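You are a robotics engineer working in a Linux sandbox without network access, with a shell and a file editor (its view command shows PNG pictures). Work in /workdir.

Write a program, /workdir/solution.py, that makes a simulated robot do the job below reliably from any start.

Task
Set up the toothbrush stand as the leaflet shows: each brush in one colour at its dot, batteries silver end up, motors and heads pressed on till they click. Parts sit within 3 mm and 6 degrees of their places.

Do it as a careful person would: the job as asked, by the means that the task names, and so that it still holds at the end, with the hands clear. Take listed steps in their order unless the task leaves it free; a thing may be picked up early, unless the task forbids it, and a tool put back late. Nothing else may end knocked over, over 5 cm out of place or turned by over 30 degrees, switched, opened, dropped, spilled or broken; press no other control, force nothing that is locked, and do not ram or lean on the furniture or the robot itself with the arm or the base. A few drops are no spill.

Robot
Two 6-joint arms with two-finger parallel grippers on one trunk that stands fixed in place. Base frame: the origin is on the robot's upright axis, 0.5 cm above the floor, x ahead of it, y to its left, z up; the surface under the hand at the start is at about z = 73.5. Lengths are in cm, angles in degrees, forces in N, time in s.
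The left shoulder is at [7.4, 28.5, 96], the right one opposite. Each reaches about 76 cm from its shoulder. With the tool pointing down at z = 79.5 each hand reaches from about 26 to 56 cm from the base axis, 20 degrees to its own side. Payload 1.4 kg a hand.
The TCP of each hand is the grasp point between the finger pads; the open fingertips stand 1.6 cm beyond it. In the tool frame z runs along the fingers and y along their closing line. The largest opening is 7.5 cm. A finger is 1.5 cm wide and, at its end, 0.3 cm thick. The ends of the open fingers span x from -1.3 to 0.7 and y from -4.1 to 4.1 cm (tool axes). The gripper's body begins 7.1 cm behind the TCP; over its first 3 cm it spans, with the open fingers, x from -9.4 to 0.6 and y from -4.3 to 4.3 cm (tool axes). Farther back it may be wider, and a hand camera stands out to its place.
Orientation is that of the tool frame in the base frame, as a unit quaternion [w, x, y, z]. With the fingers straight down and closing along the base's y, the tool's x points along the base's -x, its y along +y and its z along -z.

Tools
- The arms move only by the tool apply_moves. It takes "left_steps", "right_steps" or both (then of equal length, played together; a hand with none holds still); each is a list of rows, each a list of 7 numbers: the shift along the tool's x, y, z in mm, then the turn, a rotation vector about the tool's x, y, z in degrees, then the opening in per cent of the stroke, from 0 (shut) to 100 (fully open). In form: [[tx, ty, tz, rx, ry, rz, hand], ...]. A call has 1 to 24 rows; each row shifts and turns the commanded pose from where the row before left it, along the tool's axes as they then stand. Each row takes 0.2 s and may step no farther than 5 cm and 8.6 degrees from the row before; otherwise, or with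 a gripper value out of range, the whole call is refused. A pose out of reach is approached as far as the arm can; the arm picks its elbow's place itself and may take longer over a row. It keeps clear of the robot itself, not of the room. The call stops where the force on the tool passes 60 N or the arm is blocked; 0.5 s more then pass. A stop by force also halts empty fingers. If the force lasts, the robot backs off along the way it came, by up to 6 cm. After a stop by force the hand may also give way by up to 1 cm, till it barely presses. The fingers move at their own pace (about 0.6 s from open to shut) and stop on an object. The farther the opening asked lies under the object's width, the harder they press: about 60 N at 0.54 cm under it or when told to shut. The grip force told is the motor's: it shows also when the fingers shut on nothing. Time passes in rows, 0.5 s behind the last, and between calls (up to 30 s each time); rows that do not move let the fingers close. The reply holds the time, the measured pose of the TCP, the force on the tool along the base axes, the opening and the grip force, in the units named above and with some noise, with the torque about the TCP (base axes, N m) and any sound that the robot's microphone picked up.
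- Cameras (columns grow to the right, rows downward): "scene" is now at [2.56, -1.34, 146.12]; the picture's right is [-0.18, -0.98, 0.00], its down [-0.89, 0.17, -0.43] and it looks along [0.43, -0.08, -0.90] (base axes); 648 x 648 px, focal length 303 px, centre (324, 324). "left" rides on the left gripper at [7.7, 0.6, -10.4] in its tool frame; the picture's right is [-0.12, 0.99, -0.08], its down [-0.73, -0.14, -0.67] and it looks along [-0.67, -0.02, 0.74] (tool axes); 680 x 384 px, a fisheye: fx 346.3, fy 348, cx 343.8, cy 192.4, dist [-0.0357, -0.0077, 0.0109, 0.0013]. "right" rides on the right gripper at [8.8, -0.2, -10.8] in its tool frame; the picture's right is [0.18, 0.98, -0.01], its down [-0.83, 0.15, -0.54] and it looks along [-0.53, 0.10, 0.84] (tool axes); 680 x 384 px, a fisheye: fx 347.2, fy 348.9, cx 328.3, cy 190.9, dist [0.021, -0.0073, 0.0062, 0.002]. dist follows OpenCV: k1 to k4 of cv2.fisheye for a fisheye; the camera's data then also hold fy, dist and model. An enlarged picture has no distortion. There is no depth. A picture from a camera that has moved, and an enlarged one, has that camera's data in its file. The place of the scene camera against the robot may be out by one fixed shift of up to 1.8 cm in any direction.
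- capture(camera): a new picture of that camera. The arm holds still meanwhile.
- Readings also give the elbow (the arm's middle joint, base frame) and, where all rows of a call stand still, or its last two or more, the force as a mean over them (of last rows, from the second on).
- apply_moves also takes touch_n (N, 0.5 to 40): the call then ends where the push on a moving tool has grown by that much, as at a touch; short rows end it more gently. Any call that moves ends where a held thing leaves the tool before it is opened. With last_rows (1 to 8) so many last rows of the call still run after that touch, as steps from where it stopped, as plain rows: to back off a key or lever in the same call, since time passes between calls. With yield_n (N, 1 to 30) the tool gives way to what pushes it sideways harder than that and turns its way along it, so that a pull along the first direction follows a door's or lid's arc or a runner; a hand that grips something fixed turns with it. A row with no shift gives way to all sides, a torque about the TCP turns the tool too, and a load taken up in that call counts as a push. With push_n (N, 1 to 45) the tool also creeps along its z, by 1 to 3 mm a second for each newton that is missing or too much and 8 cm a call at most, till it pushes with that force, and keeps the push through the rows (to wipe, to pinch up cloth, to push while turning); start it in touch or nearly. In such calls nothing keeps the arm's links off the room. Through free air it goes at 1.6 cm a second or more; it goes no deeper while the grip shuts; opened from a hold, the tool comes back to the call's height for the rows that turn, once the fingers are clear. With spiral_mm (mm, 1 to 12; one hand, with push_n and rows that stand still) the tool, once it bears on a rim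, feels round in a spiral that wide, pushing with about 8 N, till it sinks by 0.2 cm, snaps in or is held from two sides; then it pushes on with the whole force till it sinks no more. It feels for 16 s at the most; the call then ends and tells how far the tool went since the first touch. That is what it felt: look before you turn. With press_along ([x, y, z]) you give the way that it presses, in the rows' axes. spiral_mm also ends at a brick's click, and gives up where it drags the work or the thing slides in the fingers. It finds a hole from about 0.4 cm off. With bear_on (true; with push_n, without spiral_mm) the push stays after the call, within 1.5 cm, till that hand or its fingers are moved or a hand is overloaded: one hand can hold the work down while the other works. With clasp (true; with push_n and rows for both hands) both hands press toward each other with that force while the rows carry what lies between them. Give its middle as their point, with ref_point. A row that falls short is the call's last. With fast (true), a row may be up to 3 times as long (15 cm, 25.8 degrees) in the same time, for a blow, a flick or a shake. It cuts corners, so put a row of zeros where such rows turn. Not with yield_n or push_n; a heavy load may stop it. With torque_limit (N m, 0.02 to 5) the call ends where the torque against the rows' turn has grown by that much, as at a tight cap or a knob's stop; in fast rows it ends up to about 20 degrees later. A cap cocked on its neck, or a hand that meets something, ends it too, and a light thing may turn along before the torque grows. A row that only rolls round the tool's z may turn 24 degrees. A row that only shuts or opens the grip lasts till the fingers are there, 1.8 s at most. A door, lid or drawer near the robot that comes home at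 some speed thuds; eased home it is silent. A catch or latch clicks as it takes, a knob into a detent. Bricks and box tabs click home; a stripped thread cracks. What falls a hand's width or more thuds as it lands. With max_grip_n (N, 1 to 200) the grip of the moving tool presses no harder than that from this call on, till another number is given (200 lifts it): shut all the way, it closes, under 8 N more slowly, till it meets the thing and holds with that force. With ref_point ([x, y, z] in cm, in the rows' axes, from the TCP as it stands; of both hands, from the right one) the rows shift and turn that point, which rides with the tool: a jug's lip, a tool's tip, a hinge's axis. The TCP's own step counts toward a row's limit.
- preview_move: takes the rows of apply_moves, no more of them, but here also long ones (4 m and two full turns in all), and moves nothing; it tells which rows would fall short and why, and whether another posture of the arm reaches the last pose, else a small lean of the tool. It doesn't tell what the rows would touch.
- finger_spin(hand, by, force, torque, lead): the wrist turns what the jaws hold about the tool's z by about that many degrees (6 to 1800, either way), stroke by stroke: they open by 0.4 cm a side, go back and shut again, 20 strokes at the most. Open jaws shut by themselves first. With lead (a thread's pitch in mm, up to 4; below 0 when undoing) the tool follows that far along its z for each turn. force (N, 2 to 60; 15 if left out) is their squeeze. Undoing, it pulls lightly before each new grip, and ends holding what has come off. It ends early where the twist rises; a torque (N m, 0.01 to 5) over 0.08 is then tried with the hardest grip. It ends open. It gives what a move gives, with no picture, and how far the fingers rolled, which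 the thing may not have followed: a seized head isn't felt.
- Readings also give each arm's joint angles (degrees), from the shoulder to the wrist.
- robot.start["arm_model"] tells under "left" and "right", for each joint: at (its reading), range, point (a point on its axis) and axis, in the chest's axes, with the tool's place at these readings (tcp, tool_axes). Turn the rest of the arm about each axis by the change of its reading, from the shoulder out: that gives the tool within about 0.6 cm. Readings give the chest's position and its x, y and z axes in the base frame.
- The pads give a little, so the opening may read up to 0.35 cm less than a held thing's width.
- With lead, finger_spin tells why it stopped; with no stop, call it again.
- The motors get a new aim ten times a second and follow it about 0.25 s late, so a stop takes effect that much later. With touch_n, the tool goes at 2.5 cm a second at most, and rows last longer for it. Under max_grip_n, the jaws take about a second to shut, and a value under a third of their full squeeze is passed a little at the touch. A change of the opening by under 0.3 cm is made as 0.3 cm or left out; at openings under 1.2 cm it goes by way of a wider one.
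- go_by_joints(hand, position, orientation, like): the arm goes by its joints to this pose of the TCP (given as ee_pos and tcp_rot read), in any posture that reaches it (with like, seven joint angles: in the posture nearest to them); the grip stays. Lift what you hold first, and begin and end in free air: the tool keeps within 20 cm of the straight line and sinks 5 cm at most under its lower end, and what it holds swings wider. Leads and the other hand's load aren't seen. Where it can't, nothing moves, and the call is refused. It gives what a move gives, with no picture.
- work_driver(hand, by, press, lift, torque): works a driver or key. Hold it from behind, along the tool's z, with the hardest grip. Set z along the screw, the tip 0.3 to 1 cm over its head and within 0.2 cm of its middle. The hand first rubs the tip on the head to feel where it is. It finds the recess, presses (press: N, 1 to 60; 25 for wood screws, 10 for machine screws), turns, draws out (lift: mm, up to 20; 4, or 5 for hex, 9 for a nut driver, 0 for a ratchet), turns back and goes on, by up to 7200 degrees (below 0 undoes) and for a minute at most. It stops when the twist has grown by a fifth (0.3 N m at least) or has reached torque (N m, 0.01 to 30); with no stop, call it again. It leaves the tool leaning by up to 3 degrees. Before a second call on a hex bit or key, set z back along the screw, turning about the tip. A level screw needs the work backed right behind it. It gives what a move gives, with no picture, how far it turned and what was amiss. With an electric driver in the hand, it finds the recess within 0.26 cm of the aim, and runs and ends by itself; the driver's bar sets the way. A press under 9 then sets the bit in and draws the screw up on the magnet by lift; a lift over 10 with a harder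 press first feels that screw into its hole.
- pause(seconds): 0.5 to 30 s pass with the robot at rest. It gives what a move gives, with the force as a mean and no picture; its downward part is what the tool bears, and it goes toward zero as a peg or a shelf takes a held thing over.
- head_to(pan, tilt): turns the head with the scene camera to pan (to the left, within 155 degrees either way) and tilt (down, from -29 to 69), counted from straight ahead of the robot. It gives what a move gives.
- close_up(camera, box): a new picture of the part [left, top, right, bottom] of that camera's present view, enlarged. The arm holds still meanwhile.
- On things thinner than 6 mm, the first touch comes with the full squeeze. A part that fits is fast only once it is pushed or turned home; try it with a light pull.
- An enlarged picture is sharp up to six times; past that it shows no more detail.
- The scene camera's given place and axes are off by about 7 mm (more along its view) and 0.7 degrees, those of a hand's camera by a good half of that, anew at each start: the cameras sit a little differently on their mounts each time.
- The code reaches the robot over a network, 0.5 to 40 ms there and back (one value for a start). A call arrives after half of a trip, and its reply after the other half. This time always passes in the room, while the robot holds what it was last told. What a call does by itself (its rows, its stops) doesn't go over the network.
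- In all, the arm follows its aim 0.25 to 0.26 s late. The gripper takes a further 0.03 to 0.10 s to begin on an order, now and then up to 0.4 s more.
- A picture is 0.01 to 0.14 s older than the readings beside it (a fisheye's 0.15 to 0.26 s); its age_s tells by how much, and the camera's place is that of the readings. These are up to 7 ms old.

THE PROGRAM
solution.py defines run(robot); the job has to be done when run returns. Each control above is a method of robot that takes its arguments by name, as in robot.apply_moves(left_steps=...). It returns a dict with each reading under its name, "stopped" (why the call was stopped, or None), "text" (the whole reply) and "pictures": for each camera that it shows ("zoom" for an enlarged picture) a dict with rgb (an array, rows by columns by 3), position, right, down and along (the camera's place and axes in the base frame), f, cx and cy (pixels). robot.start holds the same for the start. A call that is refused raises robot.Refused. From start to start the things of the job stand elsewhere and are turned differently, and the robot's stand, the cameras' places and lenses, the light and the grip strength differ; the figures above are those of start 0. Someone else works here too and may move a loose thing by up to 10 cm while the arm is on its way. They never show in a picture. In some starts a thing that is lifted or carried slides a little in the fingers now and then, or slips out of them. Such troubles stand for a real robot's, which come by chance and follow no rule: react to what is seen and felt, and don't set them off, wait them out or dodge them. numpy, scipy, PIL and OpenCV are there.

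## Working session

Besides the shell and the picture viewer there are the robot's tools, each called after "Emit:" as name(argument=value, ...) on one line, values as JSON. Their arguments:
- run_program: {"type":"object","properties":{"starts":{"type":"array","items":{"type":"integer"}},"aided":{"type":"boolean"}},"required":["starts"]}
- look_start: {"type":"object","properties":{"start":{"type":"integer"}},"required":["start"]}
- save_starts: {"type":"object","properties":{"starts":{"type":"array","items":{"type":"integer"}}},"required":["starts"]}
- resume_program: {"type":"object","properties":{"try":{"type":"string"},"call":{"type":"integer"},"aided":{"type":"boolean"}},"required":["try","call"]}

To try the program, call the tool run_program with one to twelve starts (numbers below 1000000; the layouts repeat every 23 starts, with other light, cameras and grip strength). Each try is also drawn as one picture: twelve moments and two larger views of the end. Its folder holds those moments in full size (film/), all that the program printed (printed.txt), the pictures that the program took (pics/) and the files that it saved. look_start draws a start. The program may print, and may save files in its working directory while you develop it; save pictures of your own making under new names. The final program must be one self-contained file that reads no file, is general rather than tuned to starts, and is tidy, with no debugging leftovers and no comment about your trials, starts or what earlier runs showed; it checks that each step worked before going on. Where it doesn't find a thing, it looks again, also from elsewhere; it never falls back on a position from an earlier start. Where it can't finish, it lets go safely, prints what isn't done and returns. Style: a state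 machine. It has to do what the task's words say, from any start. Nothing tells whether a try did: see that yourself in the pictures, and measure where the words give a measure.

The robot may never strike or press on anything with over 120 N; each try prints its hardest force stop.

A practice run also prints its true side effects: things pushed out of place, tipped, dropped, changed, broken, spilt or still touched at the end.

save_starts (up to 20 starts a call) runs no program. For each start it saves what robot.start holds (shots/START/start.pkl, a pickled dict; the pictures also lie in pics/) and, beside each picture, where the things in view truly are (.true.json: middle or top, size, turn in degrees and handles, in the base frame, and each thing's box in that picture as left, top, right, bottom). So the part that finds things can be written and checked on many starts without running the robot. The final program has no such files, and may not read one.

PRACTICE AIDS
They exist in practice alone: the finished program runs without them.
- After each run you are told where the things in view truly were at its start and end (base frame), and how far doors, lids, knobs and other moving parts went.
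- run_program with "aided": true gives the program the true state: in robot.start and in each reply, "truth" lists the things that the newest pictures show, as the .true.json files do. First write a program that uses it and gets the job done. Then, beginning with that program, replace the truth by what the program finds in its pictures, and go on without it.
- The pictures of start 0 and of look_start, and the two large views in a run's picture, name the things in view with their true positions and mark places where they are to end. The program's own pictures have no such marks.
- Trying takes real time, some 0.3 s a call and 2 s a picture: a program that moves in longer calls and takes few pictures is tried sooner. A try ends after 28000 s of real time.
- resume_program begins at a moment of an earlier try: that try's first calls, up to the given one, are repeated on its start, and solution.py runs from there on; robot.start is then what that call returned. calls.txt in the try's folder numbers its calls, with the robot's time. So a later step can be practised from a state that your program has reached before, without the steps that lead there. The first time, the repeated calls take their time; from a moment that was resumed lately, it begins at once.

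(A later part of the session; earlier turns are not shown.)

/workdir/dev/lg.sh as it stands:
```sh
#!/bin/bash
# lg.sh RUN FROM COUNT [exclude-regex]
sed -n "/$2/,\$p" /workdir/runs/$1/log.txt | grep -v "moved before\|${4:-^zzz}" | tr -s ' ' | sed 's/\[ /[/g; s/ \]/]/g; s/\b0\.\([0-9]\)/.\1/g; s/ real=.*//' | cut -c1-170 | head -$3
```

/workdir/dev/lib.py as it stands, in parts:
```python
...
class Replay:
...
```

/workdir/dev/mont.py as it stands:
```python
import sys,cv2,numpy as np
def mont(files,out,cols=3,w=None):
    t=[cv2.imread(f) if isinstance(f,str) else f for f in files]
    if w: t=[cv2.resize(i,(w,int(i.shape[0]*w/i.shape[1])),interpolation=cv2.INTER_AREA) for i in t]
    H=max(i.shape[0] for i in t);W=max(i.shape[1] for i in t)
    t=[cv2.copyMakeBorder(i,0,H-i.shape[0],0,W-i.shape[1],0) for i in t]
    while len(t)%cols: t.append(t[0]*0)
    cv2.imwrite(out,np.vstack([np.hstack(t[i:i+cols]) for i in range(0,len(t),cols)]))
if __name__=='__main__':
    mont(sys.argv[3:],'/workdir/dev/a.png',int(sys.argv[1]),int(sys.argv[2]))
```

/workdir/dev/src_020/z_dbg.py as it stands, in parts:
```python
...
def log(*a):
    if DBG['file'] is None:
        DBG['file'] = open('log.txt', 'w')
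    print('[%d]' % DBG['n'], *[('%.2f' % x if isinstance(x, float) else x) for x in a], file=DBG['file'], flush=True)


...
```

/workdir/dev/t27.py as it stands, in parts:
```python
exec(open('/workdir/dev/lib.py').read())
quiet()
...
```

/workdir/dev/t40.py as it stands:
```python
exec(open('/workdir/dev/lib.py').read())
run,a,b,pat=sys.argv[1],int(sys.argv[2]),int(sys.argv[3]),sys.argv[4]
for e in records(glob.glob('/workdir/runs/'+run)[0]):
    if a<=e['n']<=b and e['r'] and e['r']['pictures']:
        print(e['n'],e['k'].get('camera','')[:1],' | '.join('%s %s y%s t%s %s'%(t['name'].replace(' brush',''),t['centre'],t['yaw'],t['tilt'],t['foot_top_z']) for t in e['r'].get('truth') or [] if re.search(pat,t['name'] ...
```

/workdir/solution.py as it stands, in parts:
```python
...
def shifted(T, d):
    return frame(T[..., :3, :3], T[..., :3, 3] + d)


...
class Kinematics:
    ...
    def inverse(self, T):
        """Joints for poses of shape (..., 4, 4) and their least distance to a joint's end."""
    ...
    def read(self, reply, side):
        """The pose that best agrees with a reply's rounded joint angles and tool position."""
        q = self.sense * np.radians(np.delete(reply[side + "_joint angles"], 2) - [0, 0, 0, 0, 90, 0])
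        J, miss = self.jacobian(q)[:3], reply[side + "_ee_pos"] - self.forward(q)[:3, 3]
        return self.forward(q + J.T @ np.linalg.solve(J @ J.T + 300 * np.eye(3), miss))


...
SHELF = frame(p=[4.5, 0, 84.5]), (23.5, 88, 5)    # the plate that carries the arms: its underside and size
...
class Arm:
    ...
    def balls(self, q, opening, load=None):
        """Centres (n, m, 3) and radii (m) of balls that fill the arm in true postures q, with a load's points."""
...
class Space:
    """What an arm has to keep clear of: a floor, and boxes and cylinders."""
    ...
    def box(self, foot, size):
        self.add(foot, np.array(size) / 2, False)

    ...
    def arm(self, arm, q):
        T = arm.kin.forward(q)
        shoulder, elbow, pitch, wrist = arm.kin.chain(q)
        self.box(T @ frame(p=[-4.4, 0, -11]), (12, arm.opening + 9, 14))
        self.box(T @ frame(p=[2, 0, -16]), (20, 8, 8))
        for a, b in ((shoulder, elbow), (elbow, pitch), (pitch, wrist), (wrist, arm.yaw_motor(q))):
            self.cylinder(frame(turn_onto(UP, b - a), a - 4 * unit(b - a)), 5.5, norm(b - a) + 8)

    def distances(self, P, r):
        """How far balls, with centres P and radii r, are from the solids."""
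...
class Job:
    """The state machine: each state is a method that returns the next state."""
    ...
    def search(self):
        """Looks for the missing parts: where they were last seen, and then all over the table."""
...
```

Emit:
run_program(starts=[4], aided=true)

```text
start 4: the program ran to its end; ended at 18 s after 424 calls; force stops 0; side effects: none; picture: runs/021_start4/film.png
truly, at the start (base frame, cm): toothbrush stand middle [31.2, 13.1, 75.0], turned -99.0 degrees; blue brush handle middle [20.5, 41.9, 76.4], turned 134.0 degrees; battery middle [46.4, -5.6, 75.4], turned -179.0 degrees; red brush handle middle [42.2, 38.4, 76.4], turned -39.0 degrees; battery middle [51.9, -2.9, 75.4], turned 155.0 degrees; green brush handle middle [18.9, 35.8, 76.4], turned 157.0 degrees; battery middle [56.2, -13.3, 75.4], turned -108.0 degrees; yellow rinsing beaker middle [34.8, -9.0, 77.1], turned -114.0 degrees; teal toothpaste tube middle [31.7, -29.9, 78.5], turned -8.0 degrees; blue brush motor middle [52.0, 47.9, 74.3], turned 29.0 degrees; blue brush head middle [46.8, -10.0, 76.8], turned -52.0 degrees; red brush motor middle [38.4, 52.7, 74.3], turned 156.0 degrees; red brush head middle [49.9, -13.7, 76.8], turned -81.0 degrees; green brush motor middle [38.6, 32.1, 74.3], turned 13.0 degrees; green brush head middle [51.5, -17.9, 76.8], turned -44.0 degrees; spares holder middle [46.1, -16.4, 74.1], turned -71.0 degrees
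truly, at the end (base frame, cm): toothbrush stand middle [31.2, 13.1, 75.0], turned -99.0 degrees; blue brush handle middle [20.5, 41.9, 76.4], turned 134.0 degrees; battery middle [46.4, -5.6, 75.4], turned -179.0 degrees; red brush handle middle [42.2, 38.4, 76.4], turned -39.0 degrees; battery middle [51.9, -2.9, 75.4], turned 155.0 degrees; green brush handle middle [18.9, 35.8, 76.4], turned 157.0 degrees; battery middle [56.2, -13.3, 75.4], turned -108.0 degrees; yellow rinsing beaker middle [34.8, -9.0, 77.1], turned -114.0 degrees; teal toothpaste tube middle [31.7, -29.9, 78.5], turned -8.0 degrees; blue brush motor middle [52.0, 47.9, 74.3], turned 29.0 degrees; blue brush head middle [46.8, -10.0, 76.8], turned -52.0 degrees; red brush motor middle [38.4, 52.7, 74.3], turned 156.0 degrees; red brush head middle [49.9, -13.7, 76.8], turned -81.0 degrees; green brush motor middle [38.6, 32.1, 74.3], turned 13.0 degrees; green brush head middle [51.5, -17.9, 76.8], turned -44.0 degrees; spares holder middle [46.1, -16.4, 74.1], turned -71.0 degrees
left hand would fall short: row 6 (row 6: the arm would meet the robot's body; short by 0.9 cm and 0.0 degrees; no clear posture reaches the last pose from here; it does with the tool turned by [-2.0, 15.0, -3.0] degrees about the base axes)
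left hand would fall short: row 6 (row 6: the arm would meet the robot's body; short by 3.4 cm and 0.0 degrees; no clear posture reaches the last pose from here)
left hand would fall short: row 6 (row 6: the arm would meet the robot's body; short by 4.0 cm and 0.0 degrees; no clear posture reaches the last pose from here)
```

```bash
cd /workdir && cp /tmp/sol_020.py solution.py && cat > dev/t46.py <<'E'
exec(open('/workdir/dev/lib.py').read())
import collections
out=pickle.load(open('/workdir/runs/021_start4/out.pkl','rb'))
job=Job(Replay('/workdir/runs/021_start4')); arm=job.arms[0]
print(collections.Counter(re.sub(r'short by.*','',t.split('\n')[0])[:100] for _,_,t in out))
D=[]
sp=Space(0); sp.solids=[]; sp.box(*SHELF)
for B,hand,t in out:
    m=re.search(r"row 6 \(row 6: the arm would meet the robot's body; short by ([\d.]+)",t)
    if m: T=shifted(B,[float(m.group(1)),0,0])
    elif 'short' not in t: T=B
    else: continue
    c,r=arm.balls(arm.kin.inverse(T)[0][None],hand*.075); d=sp.distances(c[0],r+8)+8
    D.append((T,hand,d,bool(m),c[0]))
n=len(D[0][2])
G=dict(fing=slice(0,50),root=slice(50,62),body=slice(62,71),neck=slice(71,73),brk=slice(73,76),cam=slice(76,77),yaw=slice(77,78),links=slice(78,None))
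for k,s in G.items():
    a=np.array([d[2][s].min() for d in D]); print(k,np.percentile(a,[0,2,5,10,20,30,50]))
rest=np.array([np.delete(d[2],[73,74,75,76]).min() for d in D if d[3]]); al=np.array([d[2].min() for d in D if d[3]])
print(np.percentile(rest,[0,5,25,50,75,90,95,100]),np.percentile(al,[0,5,25,50,75,90,95,100]))
for d in sorted([d for d in D if d[3]],key=lambda d:-d[2].min())[:24:2]: print(d[0][:3,3],d[1],d[0][:3,2],d[2].min().round(1),d[2].argmin(),d[4][d[2].argmin()],[round(float(d[2][s].min()),1) for s in G.values()])
for k,s in G.items():
    a=np.array([d[2].min() for d in D if d[3] and d[2][s].min()==d[2].min()]); print(k,len(a),np.percentile(a,[0,10,50,90,100]) if len(a) else '')
E
python3 dev/t46.py
```

```text
Traceback (most recent call last):
  File "/workdir/dev/t46.py", line 4, in <module>
    job=Job(Replay('/workdir/runs/021_start4')); arm=job.arms[0]
            ~~~~~~^^^^^^^^^^^^^^^^^^^^^^^^^^^^
  File "<string>", line 27, in __init__
  File "<string>", line 15, in records
FileNotFoundError: [Errno 2] No such file or directory: '/workdir/runs/021_start4/rec.pkl'
```

```bash
cd /workdir && sed -i "s#Replay('/workdir/runs/021_start4')#Replay('/workdir/runs/020_start4')#" dev/t46.py && python3 dev/t46.py
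```

```text
Counter({"left hand would fall short: row 6 (row 6: the arm would meet the robot's body; ": 261, 'every row is in reach': 109, 'left hand would fall short: row 3, 4, 6 (row 3: joint 4 at its end (1 is at the shoulder); ': 12, 'left hand would fall short: row 4, 6 (row 4: joint 4 at its end (1 is at the shoulder); ': 9, 'left hand would fall short: row 3, 4 (row 3: joint 4 at its end (1 is at the shoulder); ': 9, 'left hand would fall short: row 4 (row 4: joint 4 at its end (1 is at the shoulder); ': 5, 'left hand would fall short: row 2, 3, 4, 5, 6 (row 2: joint 4 at its end (1 is at the shoulder); ': 5, 'left hand would fall short: row 2, 3, 4, 5 (row 2: joint 4 at its end (1 is at the shoulder); ': 3, 'left hand would fall short: row 3, 4, 5 (row 3: joint 4 at its end (1 is at the shoulder); ': 3, 'left hand would fall short: row 2, 3, 4, 6 (row 2: joint 4 at its end (1 is at the shoulder); ': 3, 'left hand would fall short: row 2, 3, 4 (row 2: joint 4 at its end (1 is at the shoulder); ': 1})
fing [-2.19 -1.81 -1.48 -0.69  0.61  1.37  3.07]
root [-2.48 -1.64 -1.23  0.21  1.02  1.61  2.58]
body [-1.54 -0.22  0.27  0.68  1.24  1.58  2.55]
neck [-1.59 -0.29  1.18  2.79  3.98  4.53  5.82]
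brk [-0.74 -0.23  0.68  1.12  1.99  3.02  6.08]
cam [-2.5  -2.35 -2.15 -1.67  0.14  1.51  5.11]
yaw [-1.04  1.85  3.97  5.84  8.16  9.13 10.71]
links [-0.86  1.96  5.24  7.2   9.16 10.86 11.5 ]
[-1.63 -0.89  0.45  1.26  2.19  5.6   7.13  9.27] [-1.82 -1.22  0.17  0.84  1.49  1.99  2.33  3.76]
[24.4  33.35 86.33] 50 [ 0.2   0.12 -0.97] 3.8 76 [14.76 28.24 95.36] [5.4, 5.2, 5.8, 10.1, 6.9, 3.8, 11.5, 11.5]
[20.9  30.48 86.71] 50 [-0.09 -0.03 -1.  ] 3.3 0 [19.68 32.2  85.31] [3.3, 4.3, 5.8, 9.9, 9.5, 7.2, 11.5, 11.5]
[20.8   3.44 85.62] 20 [-0.33 -0.62 -0.71] 3.0 0 [19.38  2.71 84.88] [3.0, 3.7, 3.3, 6.9, 9.3, 9.2, 11.5, 11.5]
[20.5  28.51 87.06] 80 [-0.11 -0.02 -0.99] 2.9 0 [19.26 31.46 85.67] [2.9, 4.4, 6.2, 10.0, 9.9, 7.7, 11.5, 11.5]
[20.7  30.36 79.75] 20 [-0.31  0.6  -0.74] 2.7 62 [20.85 23.13 85.47] [3.9, 3.5, 2.7, 6.4, 6.3, 5.0, 10.9, 11.5]
[20.   21.81 86.1 ] 20 [-0.16  0.15 -0.98] 2.5 1 [18.85 21.66 84.78] [2.5, 3.0, 4.1, 8.1, 9.4, 7.4, 11.5, 11.5]
[29.   33.18 77.02] 50 [ 0.57 -0.45 -0.69] 2.3 75 [18.37 41.57 81.67] [9.3, 7.3, 4.5, 2.6, 2.3, 4.1, 7.2, 5.3]
[19.9  22.7  86.76] 50 [-0.05  0.02 -1.  ] 2.3 31 [19.18 20.27 89.16] [2.3, 3.3, 5.0, 9.0, 9.3, 6.9, 11.5, 11.5]
[31.2  25.23 75.56] 20 [ 0.49  0.16 -0.85] 2.2 76 [18.51 21.74 80.81] [11.5, 11.4, 8.6, 7.1, 2.6, 2.2, 11.5, 7.3]
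[24.5  36.19 76.  ] 80 [ 0.09 -0.37 -0.92] 2.2 67 [19.69 42.61 82.26] [5.7, 3.7, 2.2, 2.8, 6.1, 6.4, 7.6, 6.4]
[20.6  38.91 82.47] 20 [-0.21 -0.3  -0.93] 2.2 64 [20.27 44.01 90.15] [3.1, 3.0, 2.2, 6.5, 7.0, 4.7, 11.5, 11.5]
[30.4   8.69 79.55] 50 [ 0.59  0.44 -0.67] 2.1 75 [19.44  0.54 83.85] [9.8, 8.0, 5.7, 4.5, 2.1, 2.3, 6.3, 9.5]
fing 54 [-1.63 -0.95  0.84  2.69  3.28]
root 50 [-1.51 -0.32  0.82  1.73  2.22]
body 63 [-0.23  0.3   1.19  1.82  2.7 ]
neck 19 [-1.59 -1.13 -0.02  1.19  1.94]
brk 10 [0.21 0.89 1.79 2.37 2.65]
cam 63 [-1.82 -1.14  0.32  1.78  3.76]
yaw 0 
links 2 [-0.86 -0.69  0.    0.69  0.87]
```

```bash
cd /workdir && cat > dev/t47.py <<'E'
import sys,re,glob
for f in sorted(glob.glob('/workdir/runs/%s/log.txt'%sys.argv[1])):
    cur=None; out=[]
    for l in open(f):
        m=re.search(r'== PRESS (\w)\w* (\w)',l)
        if m: cur=[m.group(1)+m.group(2)]; out.append(cur)
        elif '==' in l: cur=None
        m=re.search(r'press (\d+) \[(.*?)\] \[(.*?)\]',l)
        if m and cur: cur.append((float(m.group(3).split()[2]),-float(m.group(2).split()[2])))
        if 'snap' in l and cur: cur[0]+='*'
    if len(sys.argv)>2:
        for c in out: print(c[0],' '.join('%.0f:%.1f'%x for x in c[1:]))
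    else: print(f.split('/')[-2],' '.join('%s %.0f:%.1f>%.1f'%(c[0],max(x[0] for x in c[1:]),c[-2][1] if len(c)>2 else 0,c[-1][1]) for c in out if len(c)>1))
E
python3 dev/t47.py '020*'; python3 dev/t47.py 020_start10 v;  python3 dev/t40.py 020_start10 673 745 "green" | cut -c1-200 | awk 'NR%4==1'; cat src/f_see.py
```

```text
020_start0 bm* 16:0.2>0.4 rm* 22:0.5>0.7 gm* 34:1.4>1.5 bh* 31:1.7>2.1 rh* 30:1.6>2.0 gh* 26:1.3>1.8
020_start1 bm* 31:1.0>1.1 rm* 39:1.3>1.4 gm* 40:1.9>2.1 bh* 30:2.3>2.8 rh* 29:2.2>2.7 gh* 34:2.2>2.7
020_start10 bm* 17:0.3>0.4 rm* 9:0.2>0.3 gm* 10:0.2>0.3 bh* 33:1.7>2.1 rh* 33:2.2>2.7 gh 30:1.9>2.0 gh 28:1.0>1.4
020_start11 bm* 22:0.3>0.5 rm* 21:0.3>0.4 gm* 24:0.4>0.7 bh* 32:1.6>2.0 rh* 31:1.7>2.1 gh* 29:1.8>2.3
020_start2 bm* 10:0.1>0.3
020_start3 
020_start4 bm* 38:0.7>0.8 rm* 22:0.3>0.4 gm* 30:0.9>1.0 bh* 22:1.4>1.8 rh* 19:1.0>1.4 gh* 32:1.8>2.2
020_start5 bm* 24:0.3>0.6 rm* 29:0.9>1.0 gm* 28:0.7>1.2 bh* 16:1.0>1.4 rh* 15:1.1>1.5 gh* 17:1.0>1.5
020_start6 bm* 16:0.4>0.5 rm* 38:1.4>1.6 gm* 35:1.1>1.3 bh* 21:1.4>2.0 rh* 17:1.2>1.7 gh* 22:1.2>1.6
020_start7 rm* 36:0.9>1.0 gm* 38:1.1>1.2 bm* 34:0.8>0.9 bh* 31:2.0>2.4 rh* 27:1.7>2.1 gh* 30:1.6>2.0
020_start8 bm* 32:1.4>1.6 rm* 24:0.7>1.0 gm* 23:0.3>0.6 bh* 31:1.9>2.4 rh* 32:1.9>2.2 gh* 28:1.6>2.0
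020_start9 bm* 17:0.1>0.3 rm* 38:1.0>1.1 gm* 27:0.5>0.8 bh* 33:1.8>2.2 rh* 31:1.6>2.1 gh* 30:1.5>1.9
bm* 6:0.2 10:0.2 13:0.3 17:0.4
rm* 6:0.2 9:0.3
gm* 8:0.2 10:0.3
bh* 6:0.0 9:0.1 12:0.3 14:0.8 19:0.9 22:1.1 25:1.6 28:1.6 31:1.7 33:2.1
rh* 6:0.1 13:0.4 12:1.0 15:1.1 19:1.2 23:1.5 26:2.1 32:2.2 33:2.7
gh 8:0.1 12:0.3 12:0.9 17:1.0 21:1.2 26:1.3 26:1.9 30:2.0
gh 8:0.1 11:0.2 16:0.3 18:0.5 22:0.7 26:1.0 28:1.4
673 r green handle [40.0, 3.6, 78.0] y-82.0 t0 [74.6, 81.4] | green motor [40.0, 3.7, 83.9] y-126.0 t0 [80.5, 87.3] | green head [40.0, 3.7, 90.0] y-85.0 t1 [87.0, 93.0]
690 r green handle [40.0, 3.2, 82.0] y-82.0 t1 [78.6, 85.4] | green motor [40.1, 3.3, 87.9] y-126.0 t1 [84.4, 91.3] | green head [39.9, 3.4, 93.3] y-85.0 t1 [90.3, 96.3]
708 r green handle [40.2, 3.8, 80.3] y-83.0 t0 [76.9, 83.7] | green motor [40.2, 3.8, 86.2] y-127.0 t0 [82.8, 89.6] | green head [40.0, 3.7, 91.7] y-85.0 t1 [88.6, 94.7]
718 r green handle [40.1, 3.8, 80.3] y-83.0 t0 [76.9, 83.7] | green motor [40.1, 3.9, 86.2] y-127.0 t0 [82.8, 89.6] | green head [40.0, 3.8, 91.7] y-85.0 t1 [88.6, 94.7]
735 r green handle [40.1, 3.4, 82.1] y-84.0 t1 [78.7, 85.5] | green motor [40.0, 3.4, 88.0] y-128.0 t1 [84.5, 91.4] | green head [39.8, 3.4, 93.1] y-85.0 t1 [90.1, 96.2]


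# ---------------------------------------------------------- finding things

VIVID = ("red", "green", "blue", "teal", "yellow")
WIDE_STAGES = ((3, 10), (2, 8), (2, 6), (2, 4), (1, 3), (1, 2))


def paint_map(view):
    """For each pixel the vivid paint that it plainly shows, and the one that it may show; 0 stands for none."""
    if view.paints is None:
        tones = cv2.GaussianBlur(tone(LINEAR)[view.rgb], (0, 0), 0.9)
        light = tones.mean(2)
        hue = tones - light[..., None]
        plain = (light > np.percentile(light[::4, ::4], 30)) & (np.linalg.norm(hue, axis=2) < 0.4)
        hue -= np.median(np.vstack([hue[::4, ::4][plain[::4, ::4]], np.zeros(3)]), axis=0)
        ids = np.array([PAINT_ID[c] for c in VIVID])
        likeness = hue @ unit(PAINT_HUE[ids]).T.astype(np.float32)
        best = likeness.argmax(2)
        enough = 0.12 + 0.19 * np.linalg.norm(PAINT_HUE[ids], axis=1)
        view.paints = np.uint8([np.where(likeness.max(2) > share * enough[best], ids[best], 0) for share in (1, 0.45)])
    return view.paints


def blobs(mask, least=12):
    """The pixels (column, row) of each patch in a mask."""
    _, labels, stats, _ = cv2.connectedComponentsWithStats(mask.astype(np.uint8))
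    return [np.argwhere(labels[y:y + h, x:x + w] == i)[:, ::-1] + [x, y]
            for i, (x, y, w, h, area) in enumerate(stats) if i and area >= least]


def find_stand(view):
    """Tries the stand on each pair of coloured dots. Returns how many edges bear out the best try, and the stand."""
    dots, tries = [], []
    for colour in COLOURS:
        for pixels in blobs(paint_map(view)[0] == PAINT_ID[colour]):
            flat = view.on_level(pixels, TABLE + PLATE_TOP)
            small, large = 2 * np.sqrt(np.abs(np.linalg.eigvalsh(np.cov(flat[:, :2].T))))
            if 0.3 < small and large < min(1.25, 2.2 * small):
                dots.append((colour, flat.mean(0)))
    for ((ca, a), (cb, b)), (i, j) in itertools.product(itertools.permutations(dots, 2), ((0, 1), (1, 2), (0, 2))):
        scale = norm(b - a) / (SOCKET_X[j] - SOCKET_X[i])
        if ca != cb and 0.75 < scale < 1.25:
            colours = [next(c for c in COLOURS if c not in (ca, cb))] * 3
            colours[i], colours[j] = ca, cb
            pose = frame(about(2, bearing(b - a)), a) @ frame(p=-scale * np.array([SOCKET_X[i], DOT_Y, PLATE_TOP]))
            stand = Stand(colours, pose, scale)
            outline = Outline(view, stand, (), 8, 2)
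            tries.append((best_shift([outline], 2, 2)[1] * min(len(outline.P), 100), stand))
    given, best = view.pose, (0, None)
    for _, stand in sorted(tries, key=lambda t: -t[0])[:4]:
        fit = Fit().loosen(view, leeway(2, 4)).watch([view], [stand]).solve(WIDE_STAGES)
        merit = (fit.share(stand) - 0.5) * fit.support[id(stand)][0]
        view.pose, best = given, max(best, (merit, stand), key=lambda found: found[0])
    return best


def sight_stand(view, stand, others=(), reach=45):
    """Sets the view's pose by the stand. Returns how well that pins it down, or None where it doesn't."""
    given = view.pose
    if view.inside(view.project(stand.point([[x, 0, top] for x, _, _, top in RINGS]))).sum() >= 3:
        aim_view(view, [stand], others, reach, 3)
        fit = Fit().loosen(view, leeway(2, 6), given).watch([view], [stand], others).solve(WIDE_STAGES)
        log('sight', fit.support[id(stand)], difference(view.pose, given) / np.repeat([1, DEG], 3))  #DBG
        if fit.share(stand) > 0.5 and fit.support[id(stand)][0] > 60:
            return fit.spread(view)
    view.pose = given
    return None


def fix_mount(arm, views):
    """Finds where the hand's camera really sits, from the fingers in its pictures."""
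    found = []
    for view in views:
        seen = View(arm.lens | {"rgb": view.rgb}, view.mount)
        fingers, palm = Body(view.own.shapes[:4], np.eye(4)), Body(view.own.shapes[4:5], np.eye(4))
        aim_view(seen, [fingers], [palm], 30, 3)
        fit = Fit().loosen(seen, leeway(0.4, 0.12), view.mount).watch([seen], [fingers], [palm])
        share = fit.solve(((3, 14), *WIDE_STAGES)).share(fingers)
        found.append((share, difference(seen.pose, view.mount)))
    top = max(share for share, _ in found)
    fix = np.median([x for share, x in found if share > 0.8 * top], axis=0)
    log('mount', arm.side, np.array([share for share, _ in found]), fix / np.repeat([1, DEG], 3))  #DBG
    arm.mount_fix = nudged(arm.mount, fix) @ inv(arm.mount)


def carry(T, point):
    """How a point and its axes move when the frame T shifts (cm) and turns (degrees) along its own axes."""
    R = T[:3, :3]
    return np.block([[R, np.cross(R.T, point - T[:3, 3]).T * DEG], [0 * R, R * DEG]])


class Calibration:
    """Works out both arms' joint errors, and the stand's place and size, from sightings of the stand."""

    def __init__(self, arms, stand):
        self.arms, self.stand, self.sightings = arms, stand, []

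    def add(self, view, reach):
        spread = sight_stand(view, self.stand, reach=reach)
        if spread is not None:
            seen = inv(self.stand.pose) @ view.pose
            seen[:3, 3] /= self.stand.scale
            weight = np.linalg.inv(3 * spread + np.linalg.inv(leeway(0.05, 0.1)))
            self.sightings.append((view.arm, view.joints, view.slack, view.mount, seen, weight))

    def solve(self):
        stand, n = self.stand, len(ERROR_MEAN)
        x = np.r_[self.arms[0].errors, self.arms[1].errors, stand.pose[:3, 3], bearing(stand.pose[:3, 0]), stand.scale]
        mean = np.r_[ERROR_MEAN, ERROR_MEAN, x[-5:-3], TABLE, x[-2], 0.97]
        prior = np.diag(np.r_[ERROR_SIZE, ERROR_SIZE, 10, 10, 1, 1, 0.05] ** -2.0)
        for trust in (1e4, 1e3, 100, 30, 20, 20):
            H, g = prior.copy(), prior @ (mean - x)
            for arm, q, slack, mount, seen, weight in self.sightings:
                tool = arm.model(q, slack)
                modelled = tool @ arm.mount_fix @ mount
                measured = stand.pose @ frame(seen[:3, :3], seen[:3, 3] * stand.scale)
                eye, lever = modelled[:3, 3], measured[:3, 3] - stand.pose[:3, 3]
                J = np.zeros((6, len(x)))
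                own = J[:, n * self.arms.index(arm):]
                own[:, :18] = arm.kin.jacobian(q, eye) @ arm.error_terms(q, slack)
                own[:, 18:n] = np.c_[carry(tool, eye), carry(frame(p=arm.kin.base), eye)]
                J[:3, -5:-2], J[:, -2], J[:3, -1] = -np.eye(3), -np.r_[np.cross(UP, lever), UP], -lever / stand.scale
                miss = difference(measured, modelled)
                W = weight / (1 + miss @ weight @ miss / trust)
                H, g = H + J.T @ W @ J, g + J.T @ W @ miss
            x = x + np.linalg.solve(H, g)
            for i, arm in enumerate(self.arms):
                arm.set_errors(x[n * i:n * i + n])
            stand.pose, stand.scale = frame(about(2, x[-2]), x[-5:-2]), x[-1]
        log('calibration', len(self.sightings), x[-5:-2], x[-2] / DEG, '%.3f' % x[-1], 'sd', np.sqrt(np.diag(np.linalg.inv(H)))[-5:] * [1, 1, 1, 57, 100], x[:6], x[n:n + 6])  #DBG
```

```bash
cd /workdir && cat > /tmp/q.py <<'E'
import re,glob
for f in sorted(glob.glob('/workdir/runs/020*/log.txt')):
    cur=None; out=[]
    for l in open(f):
        if re.search(r'== ALIGN \w+ motor',l): cur=[]; out.append(cur)
        elif '==' in l: cur=None
        m=re.search(r'poised \[(.*?)\] (\S+)',l)
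        if m and cur is not None:
            a=[float(x) for x in m.group(1).split()]; cur.append('%.0f/%.0f'%(100*(a[0]**2+a[1]**2)**.5,10*float(m.group(2))))
    print(f.split('/')[-2][9:],' | '.join(' '.join(c) for c in out[:3]))
E
python3 /tmp/q.py; dev/lg.sh 020_start4 "^.171. leg" 400 "poise \|stand \|base \|dipped\|== \|held\|creep" | sed -n 5,30p
```

```text
0 16/9 10/9 11/9 10/9 7/9 | 19/10 3/10 | 30/9 5/9
1 9/7 10/7 8/7 | 21/9 12/9 8/9 1/9 | 7/9 2/10
10 10/4 5/6 | 10/7 8/7 2/7 | 6/10 2/10
11 27/8 3/7 | 20/7 4/6 | 7/10 11/10 11/10 7/10
2 22/8 6/8 | 9/6 4/6 | 21/10 9/6 5/8
3 
4 11/6 4/6 | 9/8 2/8 | 14/4 6/6
5 9/6 6/6 | 12/8 5/8 | 7/8 6/9
6 6/7 13/7 12/7 4/7 | 7/9 25/10 9/10 8/11 | 25/9 3/9
7 9/8 18/8 6/8 | 17/7 1/7 | 10/7 6/7
8 10/9 6/9 | 10/9 3/9 | 17/4 7/6 6/6
9 14/11 5/8 | 6/5 1/5 | 3/8
[179] closed 2.43 2.53 27.20
[185] watch 2 .50 .21 42.00
[197] poised [.06 .09] .77 tilt [-.46 1.44]
[201] poised [-.04 -.11] .62 tilt [-.07 1.91]
[207] poised [.01 .12] .76 tilt [-.28 1.38]
[211] poised [-.03 -.05] .65 tilt [-.12 1.71]
[215] seen at [-.02 .11 -.17] False
[222] poised [0. -.08] .80 tilt [-.29 1.98]
[226] poised [-.02 -.03] .82 tilt [-.29 1.91]
[230] seen at [-.03 .13 -.14] False
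[236] poised [.07 -.02] .72 tilt [-.52 1.64]
[240] poised [-.04 .06] .73 tilt [-.23 1.47]
[243] poised [.02 -.06] .68 tilt [-.33 1.68]
[247] seen at [-.04 .06 -.17] False
[254] poised [.02 -.05] .67 tilt [-.17 1.38]
[257] poised [0. -.01] .68 tilt [-.13 1.31]
[261] seen at [-.03 .2 -.07] False
[269] poised [.01 -.05] .46 tilt [-.22 1.69]
[272] seen at [.01 .02 -.38] True
[273] sunk [-.06 -.02 .05] tilt [.09 -.03] [-.1 -.09 4.29]
[278] check green handle [.96] [0. .01 .09 .27 -.08 .04] False
[278] leg battery right cost 2.02 g 10.00 1.10 2 [30.81 6.65 79.17]
[282] loose battery .67 .83 [-.01 .08 -.06 -.09 -.43 .23]
[287] loose battery .78 .93 [.14 -.06 -.03 .03 .25 -.19]
[287] grasp miss [-.12 .03 -.11] gap 3.35
[289] closed 1.23 1.35 20.10
```

```bash
cd /workdir && cat dev/ed.py; sed -n 1,30p src/a_base.py; grep -n "^def \|    def " src/a_base.py; grep -n "marks\|beyond\|sides" src/*.py | cut -c1-140
```

```text
def sub(f,*pairs):
    import glob
    p=glob.glob('/workdir/src/%s*.py'%f)[0]; s=open(p).read()
    for a,b in zip(pairs[::2],pairs[1::2]):
        assert s.count(a)==1,(s.count(a),a)
        s=s.replace(a,b)
    open(p,'w').write(s)
def block(f,start,end,new):
    import glob
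    p=glob.glob('/workdir/src/%s*.py'%f)[0]; s=open(p).read()
    assert s.count(start)==1,(s.count(start),start)
    a=s.index(start); b=s.index(end,a+len(start)) if end else len(s)
    open(p,'w').write(s[:a]+new+s[b:])
import copy
import itertools
import math
from dataclasses import dataclass
from enum import Enum, auto

import cv2
import numpy as np
from scipy.linalg import block_diag
from scipy.sparse.csgraph import dijkstra
from scipy.spatial import ConvexHull
from scipy.spatial.transform import Rotation

UP = np.array([0.0, 0.0, 1.0])
DEG = math.pi / 180


# ---------------------------------------------------------------- geometry

def unit(v):
    v = np.asarray(v, float)
    return v / np.maximum(np.linalg.norm(v, axis=-1, keepdims=True), 1e-12)


def norm(v):
    return float(np.linalg.norm(v))


def wrap(a):
    return (a + math.pi) % (2 * math.pi) - math.pi
20:def unit(v):
25:def norm(v):
29:def wrap(a):
33:def angle_between(a, b):
37:def rot(v):
41:def rotvec(R):
45:def turn_onto(a, b):
53:def about(axis, angle):
64:def frame(R=None, p=(0, 0, 0)):
71:def inv(T):
76:def apply(T, P):
80:def apply_each(T, P):
85:def shifted(T, d):
89:def nudged(T, x):
94:def difference(A, B):
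99:def between(A, B, t):
103:def heading(a):
107:def bearing(v):
111:def leaning(course, lean):
121:    def __init__(self, model, chest):
143:    def chain(self, q):
148:        def way(a):
157:    def forward(self, q):
162:    def axes(self, q):
171:    def jacobian(self, q, point=None):
176:    def inverse(self, T):
198:    def read(self, reply, side):
src/e_space.py:20:        self.floor, self.solids, self.sides = floor, [], (-50, 50)
src/e_space.py:67:        sticks out past the sides of the space that is known to be free of walls."""
src/e_space.py:73:        beyond = (np.maximum(self.sides[0] - centres[..., 1], centres[..., 1] - self.sides[1]) + radii).max(1)
src/e_space.py:74:        return np.minimum(least, own), (centres[..., 2] - radii).min(1) - self.floor, beyond
src/h_plan.py:18:        self.marks = []     # points where the table has been seen to bear something
src/h_plan.py:68:        low, high = np.min([*self.marks, (0, -38)], 0)[1] - 6, np.max([*self.marks, (0, 38)], 0)[1] + 6
src/h_plan.py:69:        space.sides = low, high
src/h_plan.py:75:        inside = (np.c_[grid, np.ones(len(grid))] @ ConvexHull(self.marks).equations.T).max(1) < -1
src/h_plan.py:127:            solids, floor, beyond = space.clearances(arm, q[i], min(width + 1.0, FULL_OPENING))
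src/h_plan.py:134:                    + 0.4 * np.maximum(beyond, 0) + 0.6 * q[i, 4] ** 2 + 0.08 * q[i, 5] ** 2 + stretch[i] ** 3
src/k_job.py:16:def outlooks(arm, point, reaches, leans, asides=(0,), tilt=28):
src/k_job.py:18:    course, lean, reach, aside = (g.ravel() for g in np.meshgrid(np.arange(-180, 180, 15), leans, reaches, asides))
src/k_job.py:258:        world.marks = [p.middle[:2] for p in world.standing()] + list(world.stand.point(corners(30, 9.5, 0))[:, :2])
src/k_job.py:297:            solids, floor, beyond = space.clearances(arm, q, FULL_OPENING)
src/k_job.py:302:            order = [i for i in np.argsort(-merit) if solids[i] > 2.5 and floor[i] > TALLEST + 1 and beyond[i] < 0]
```

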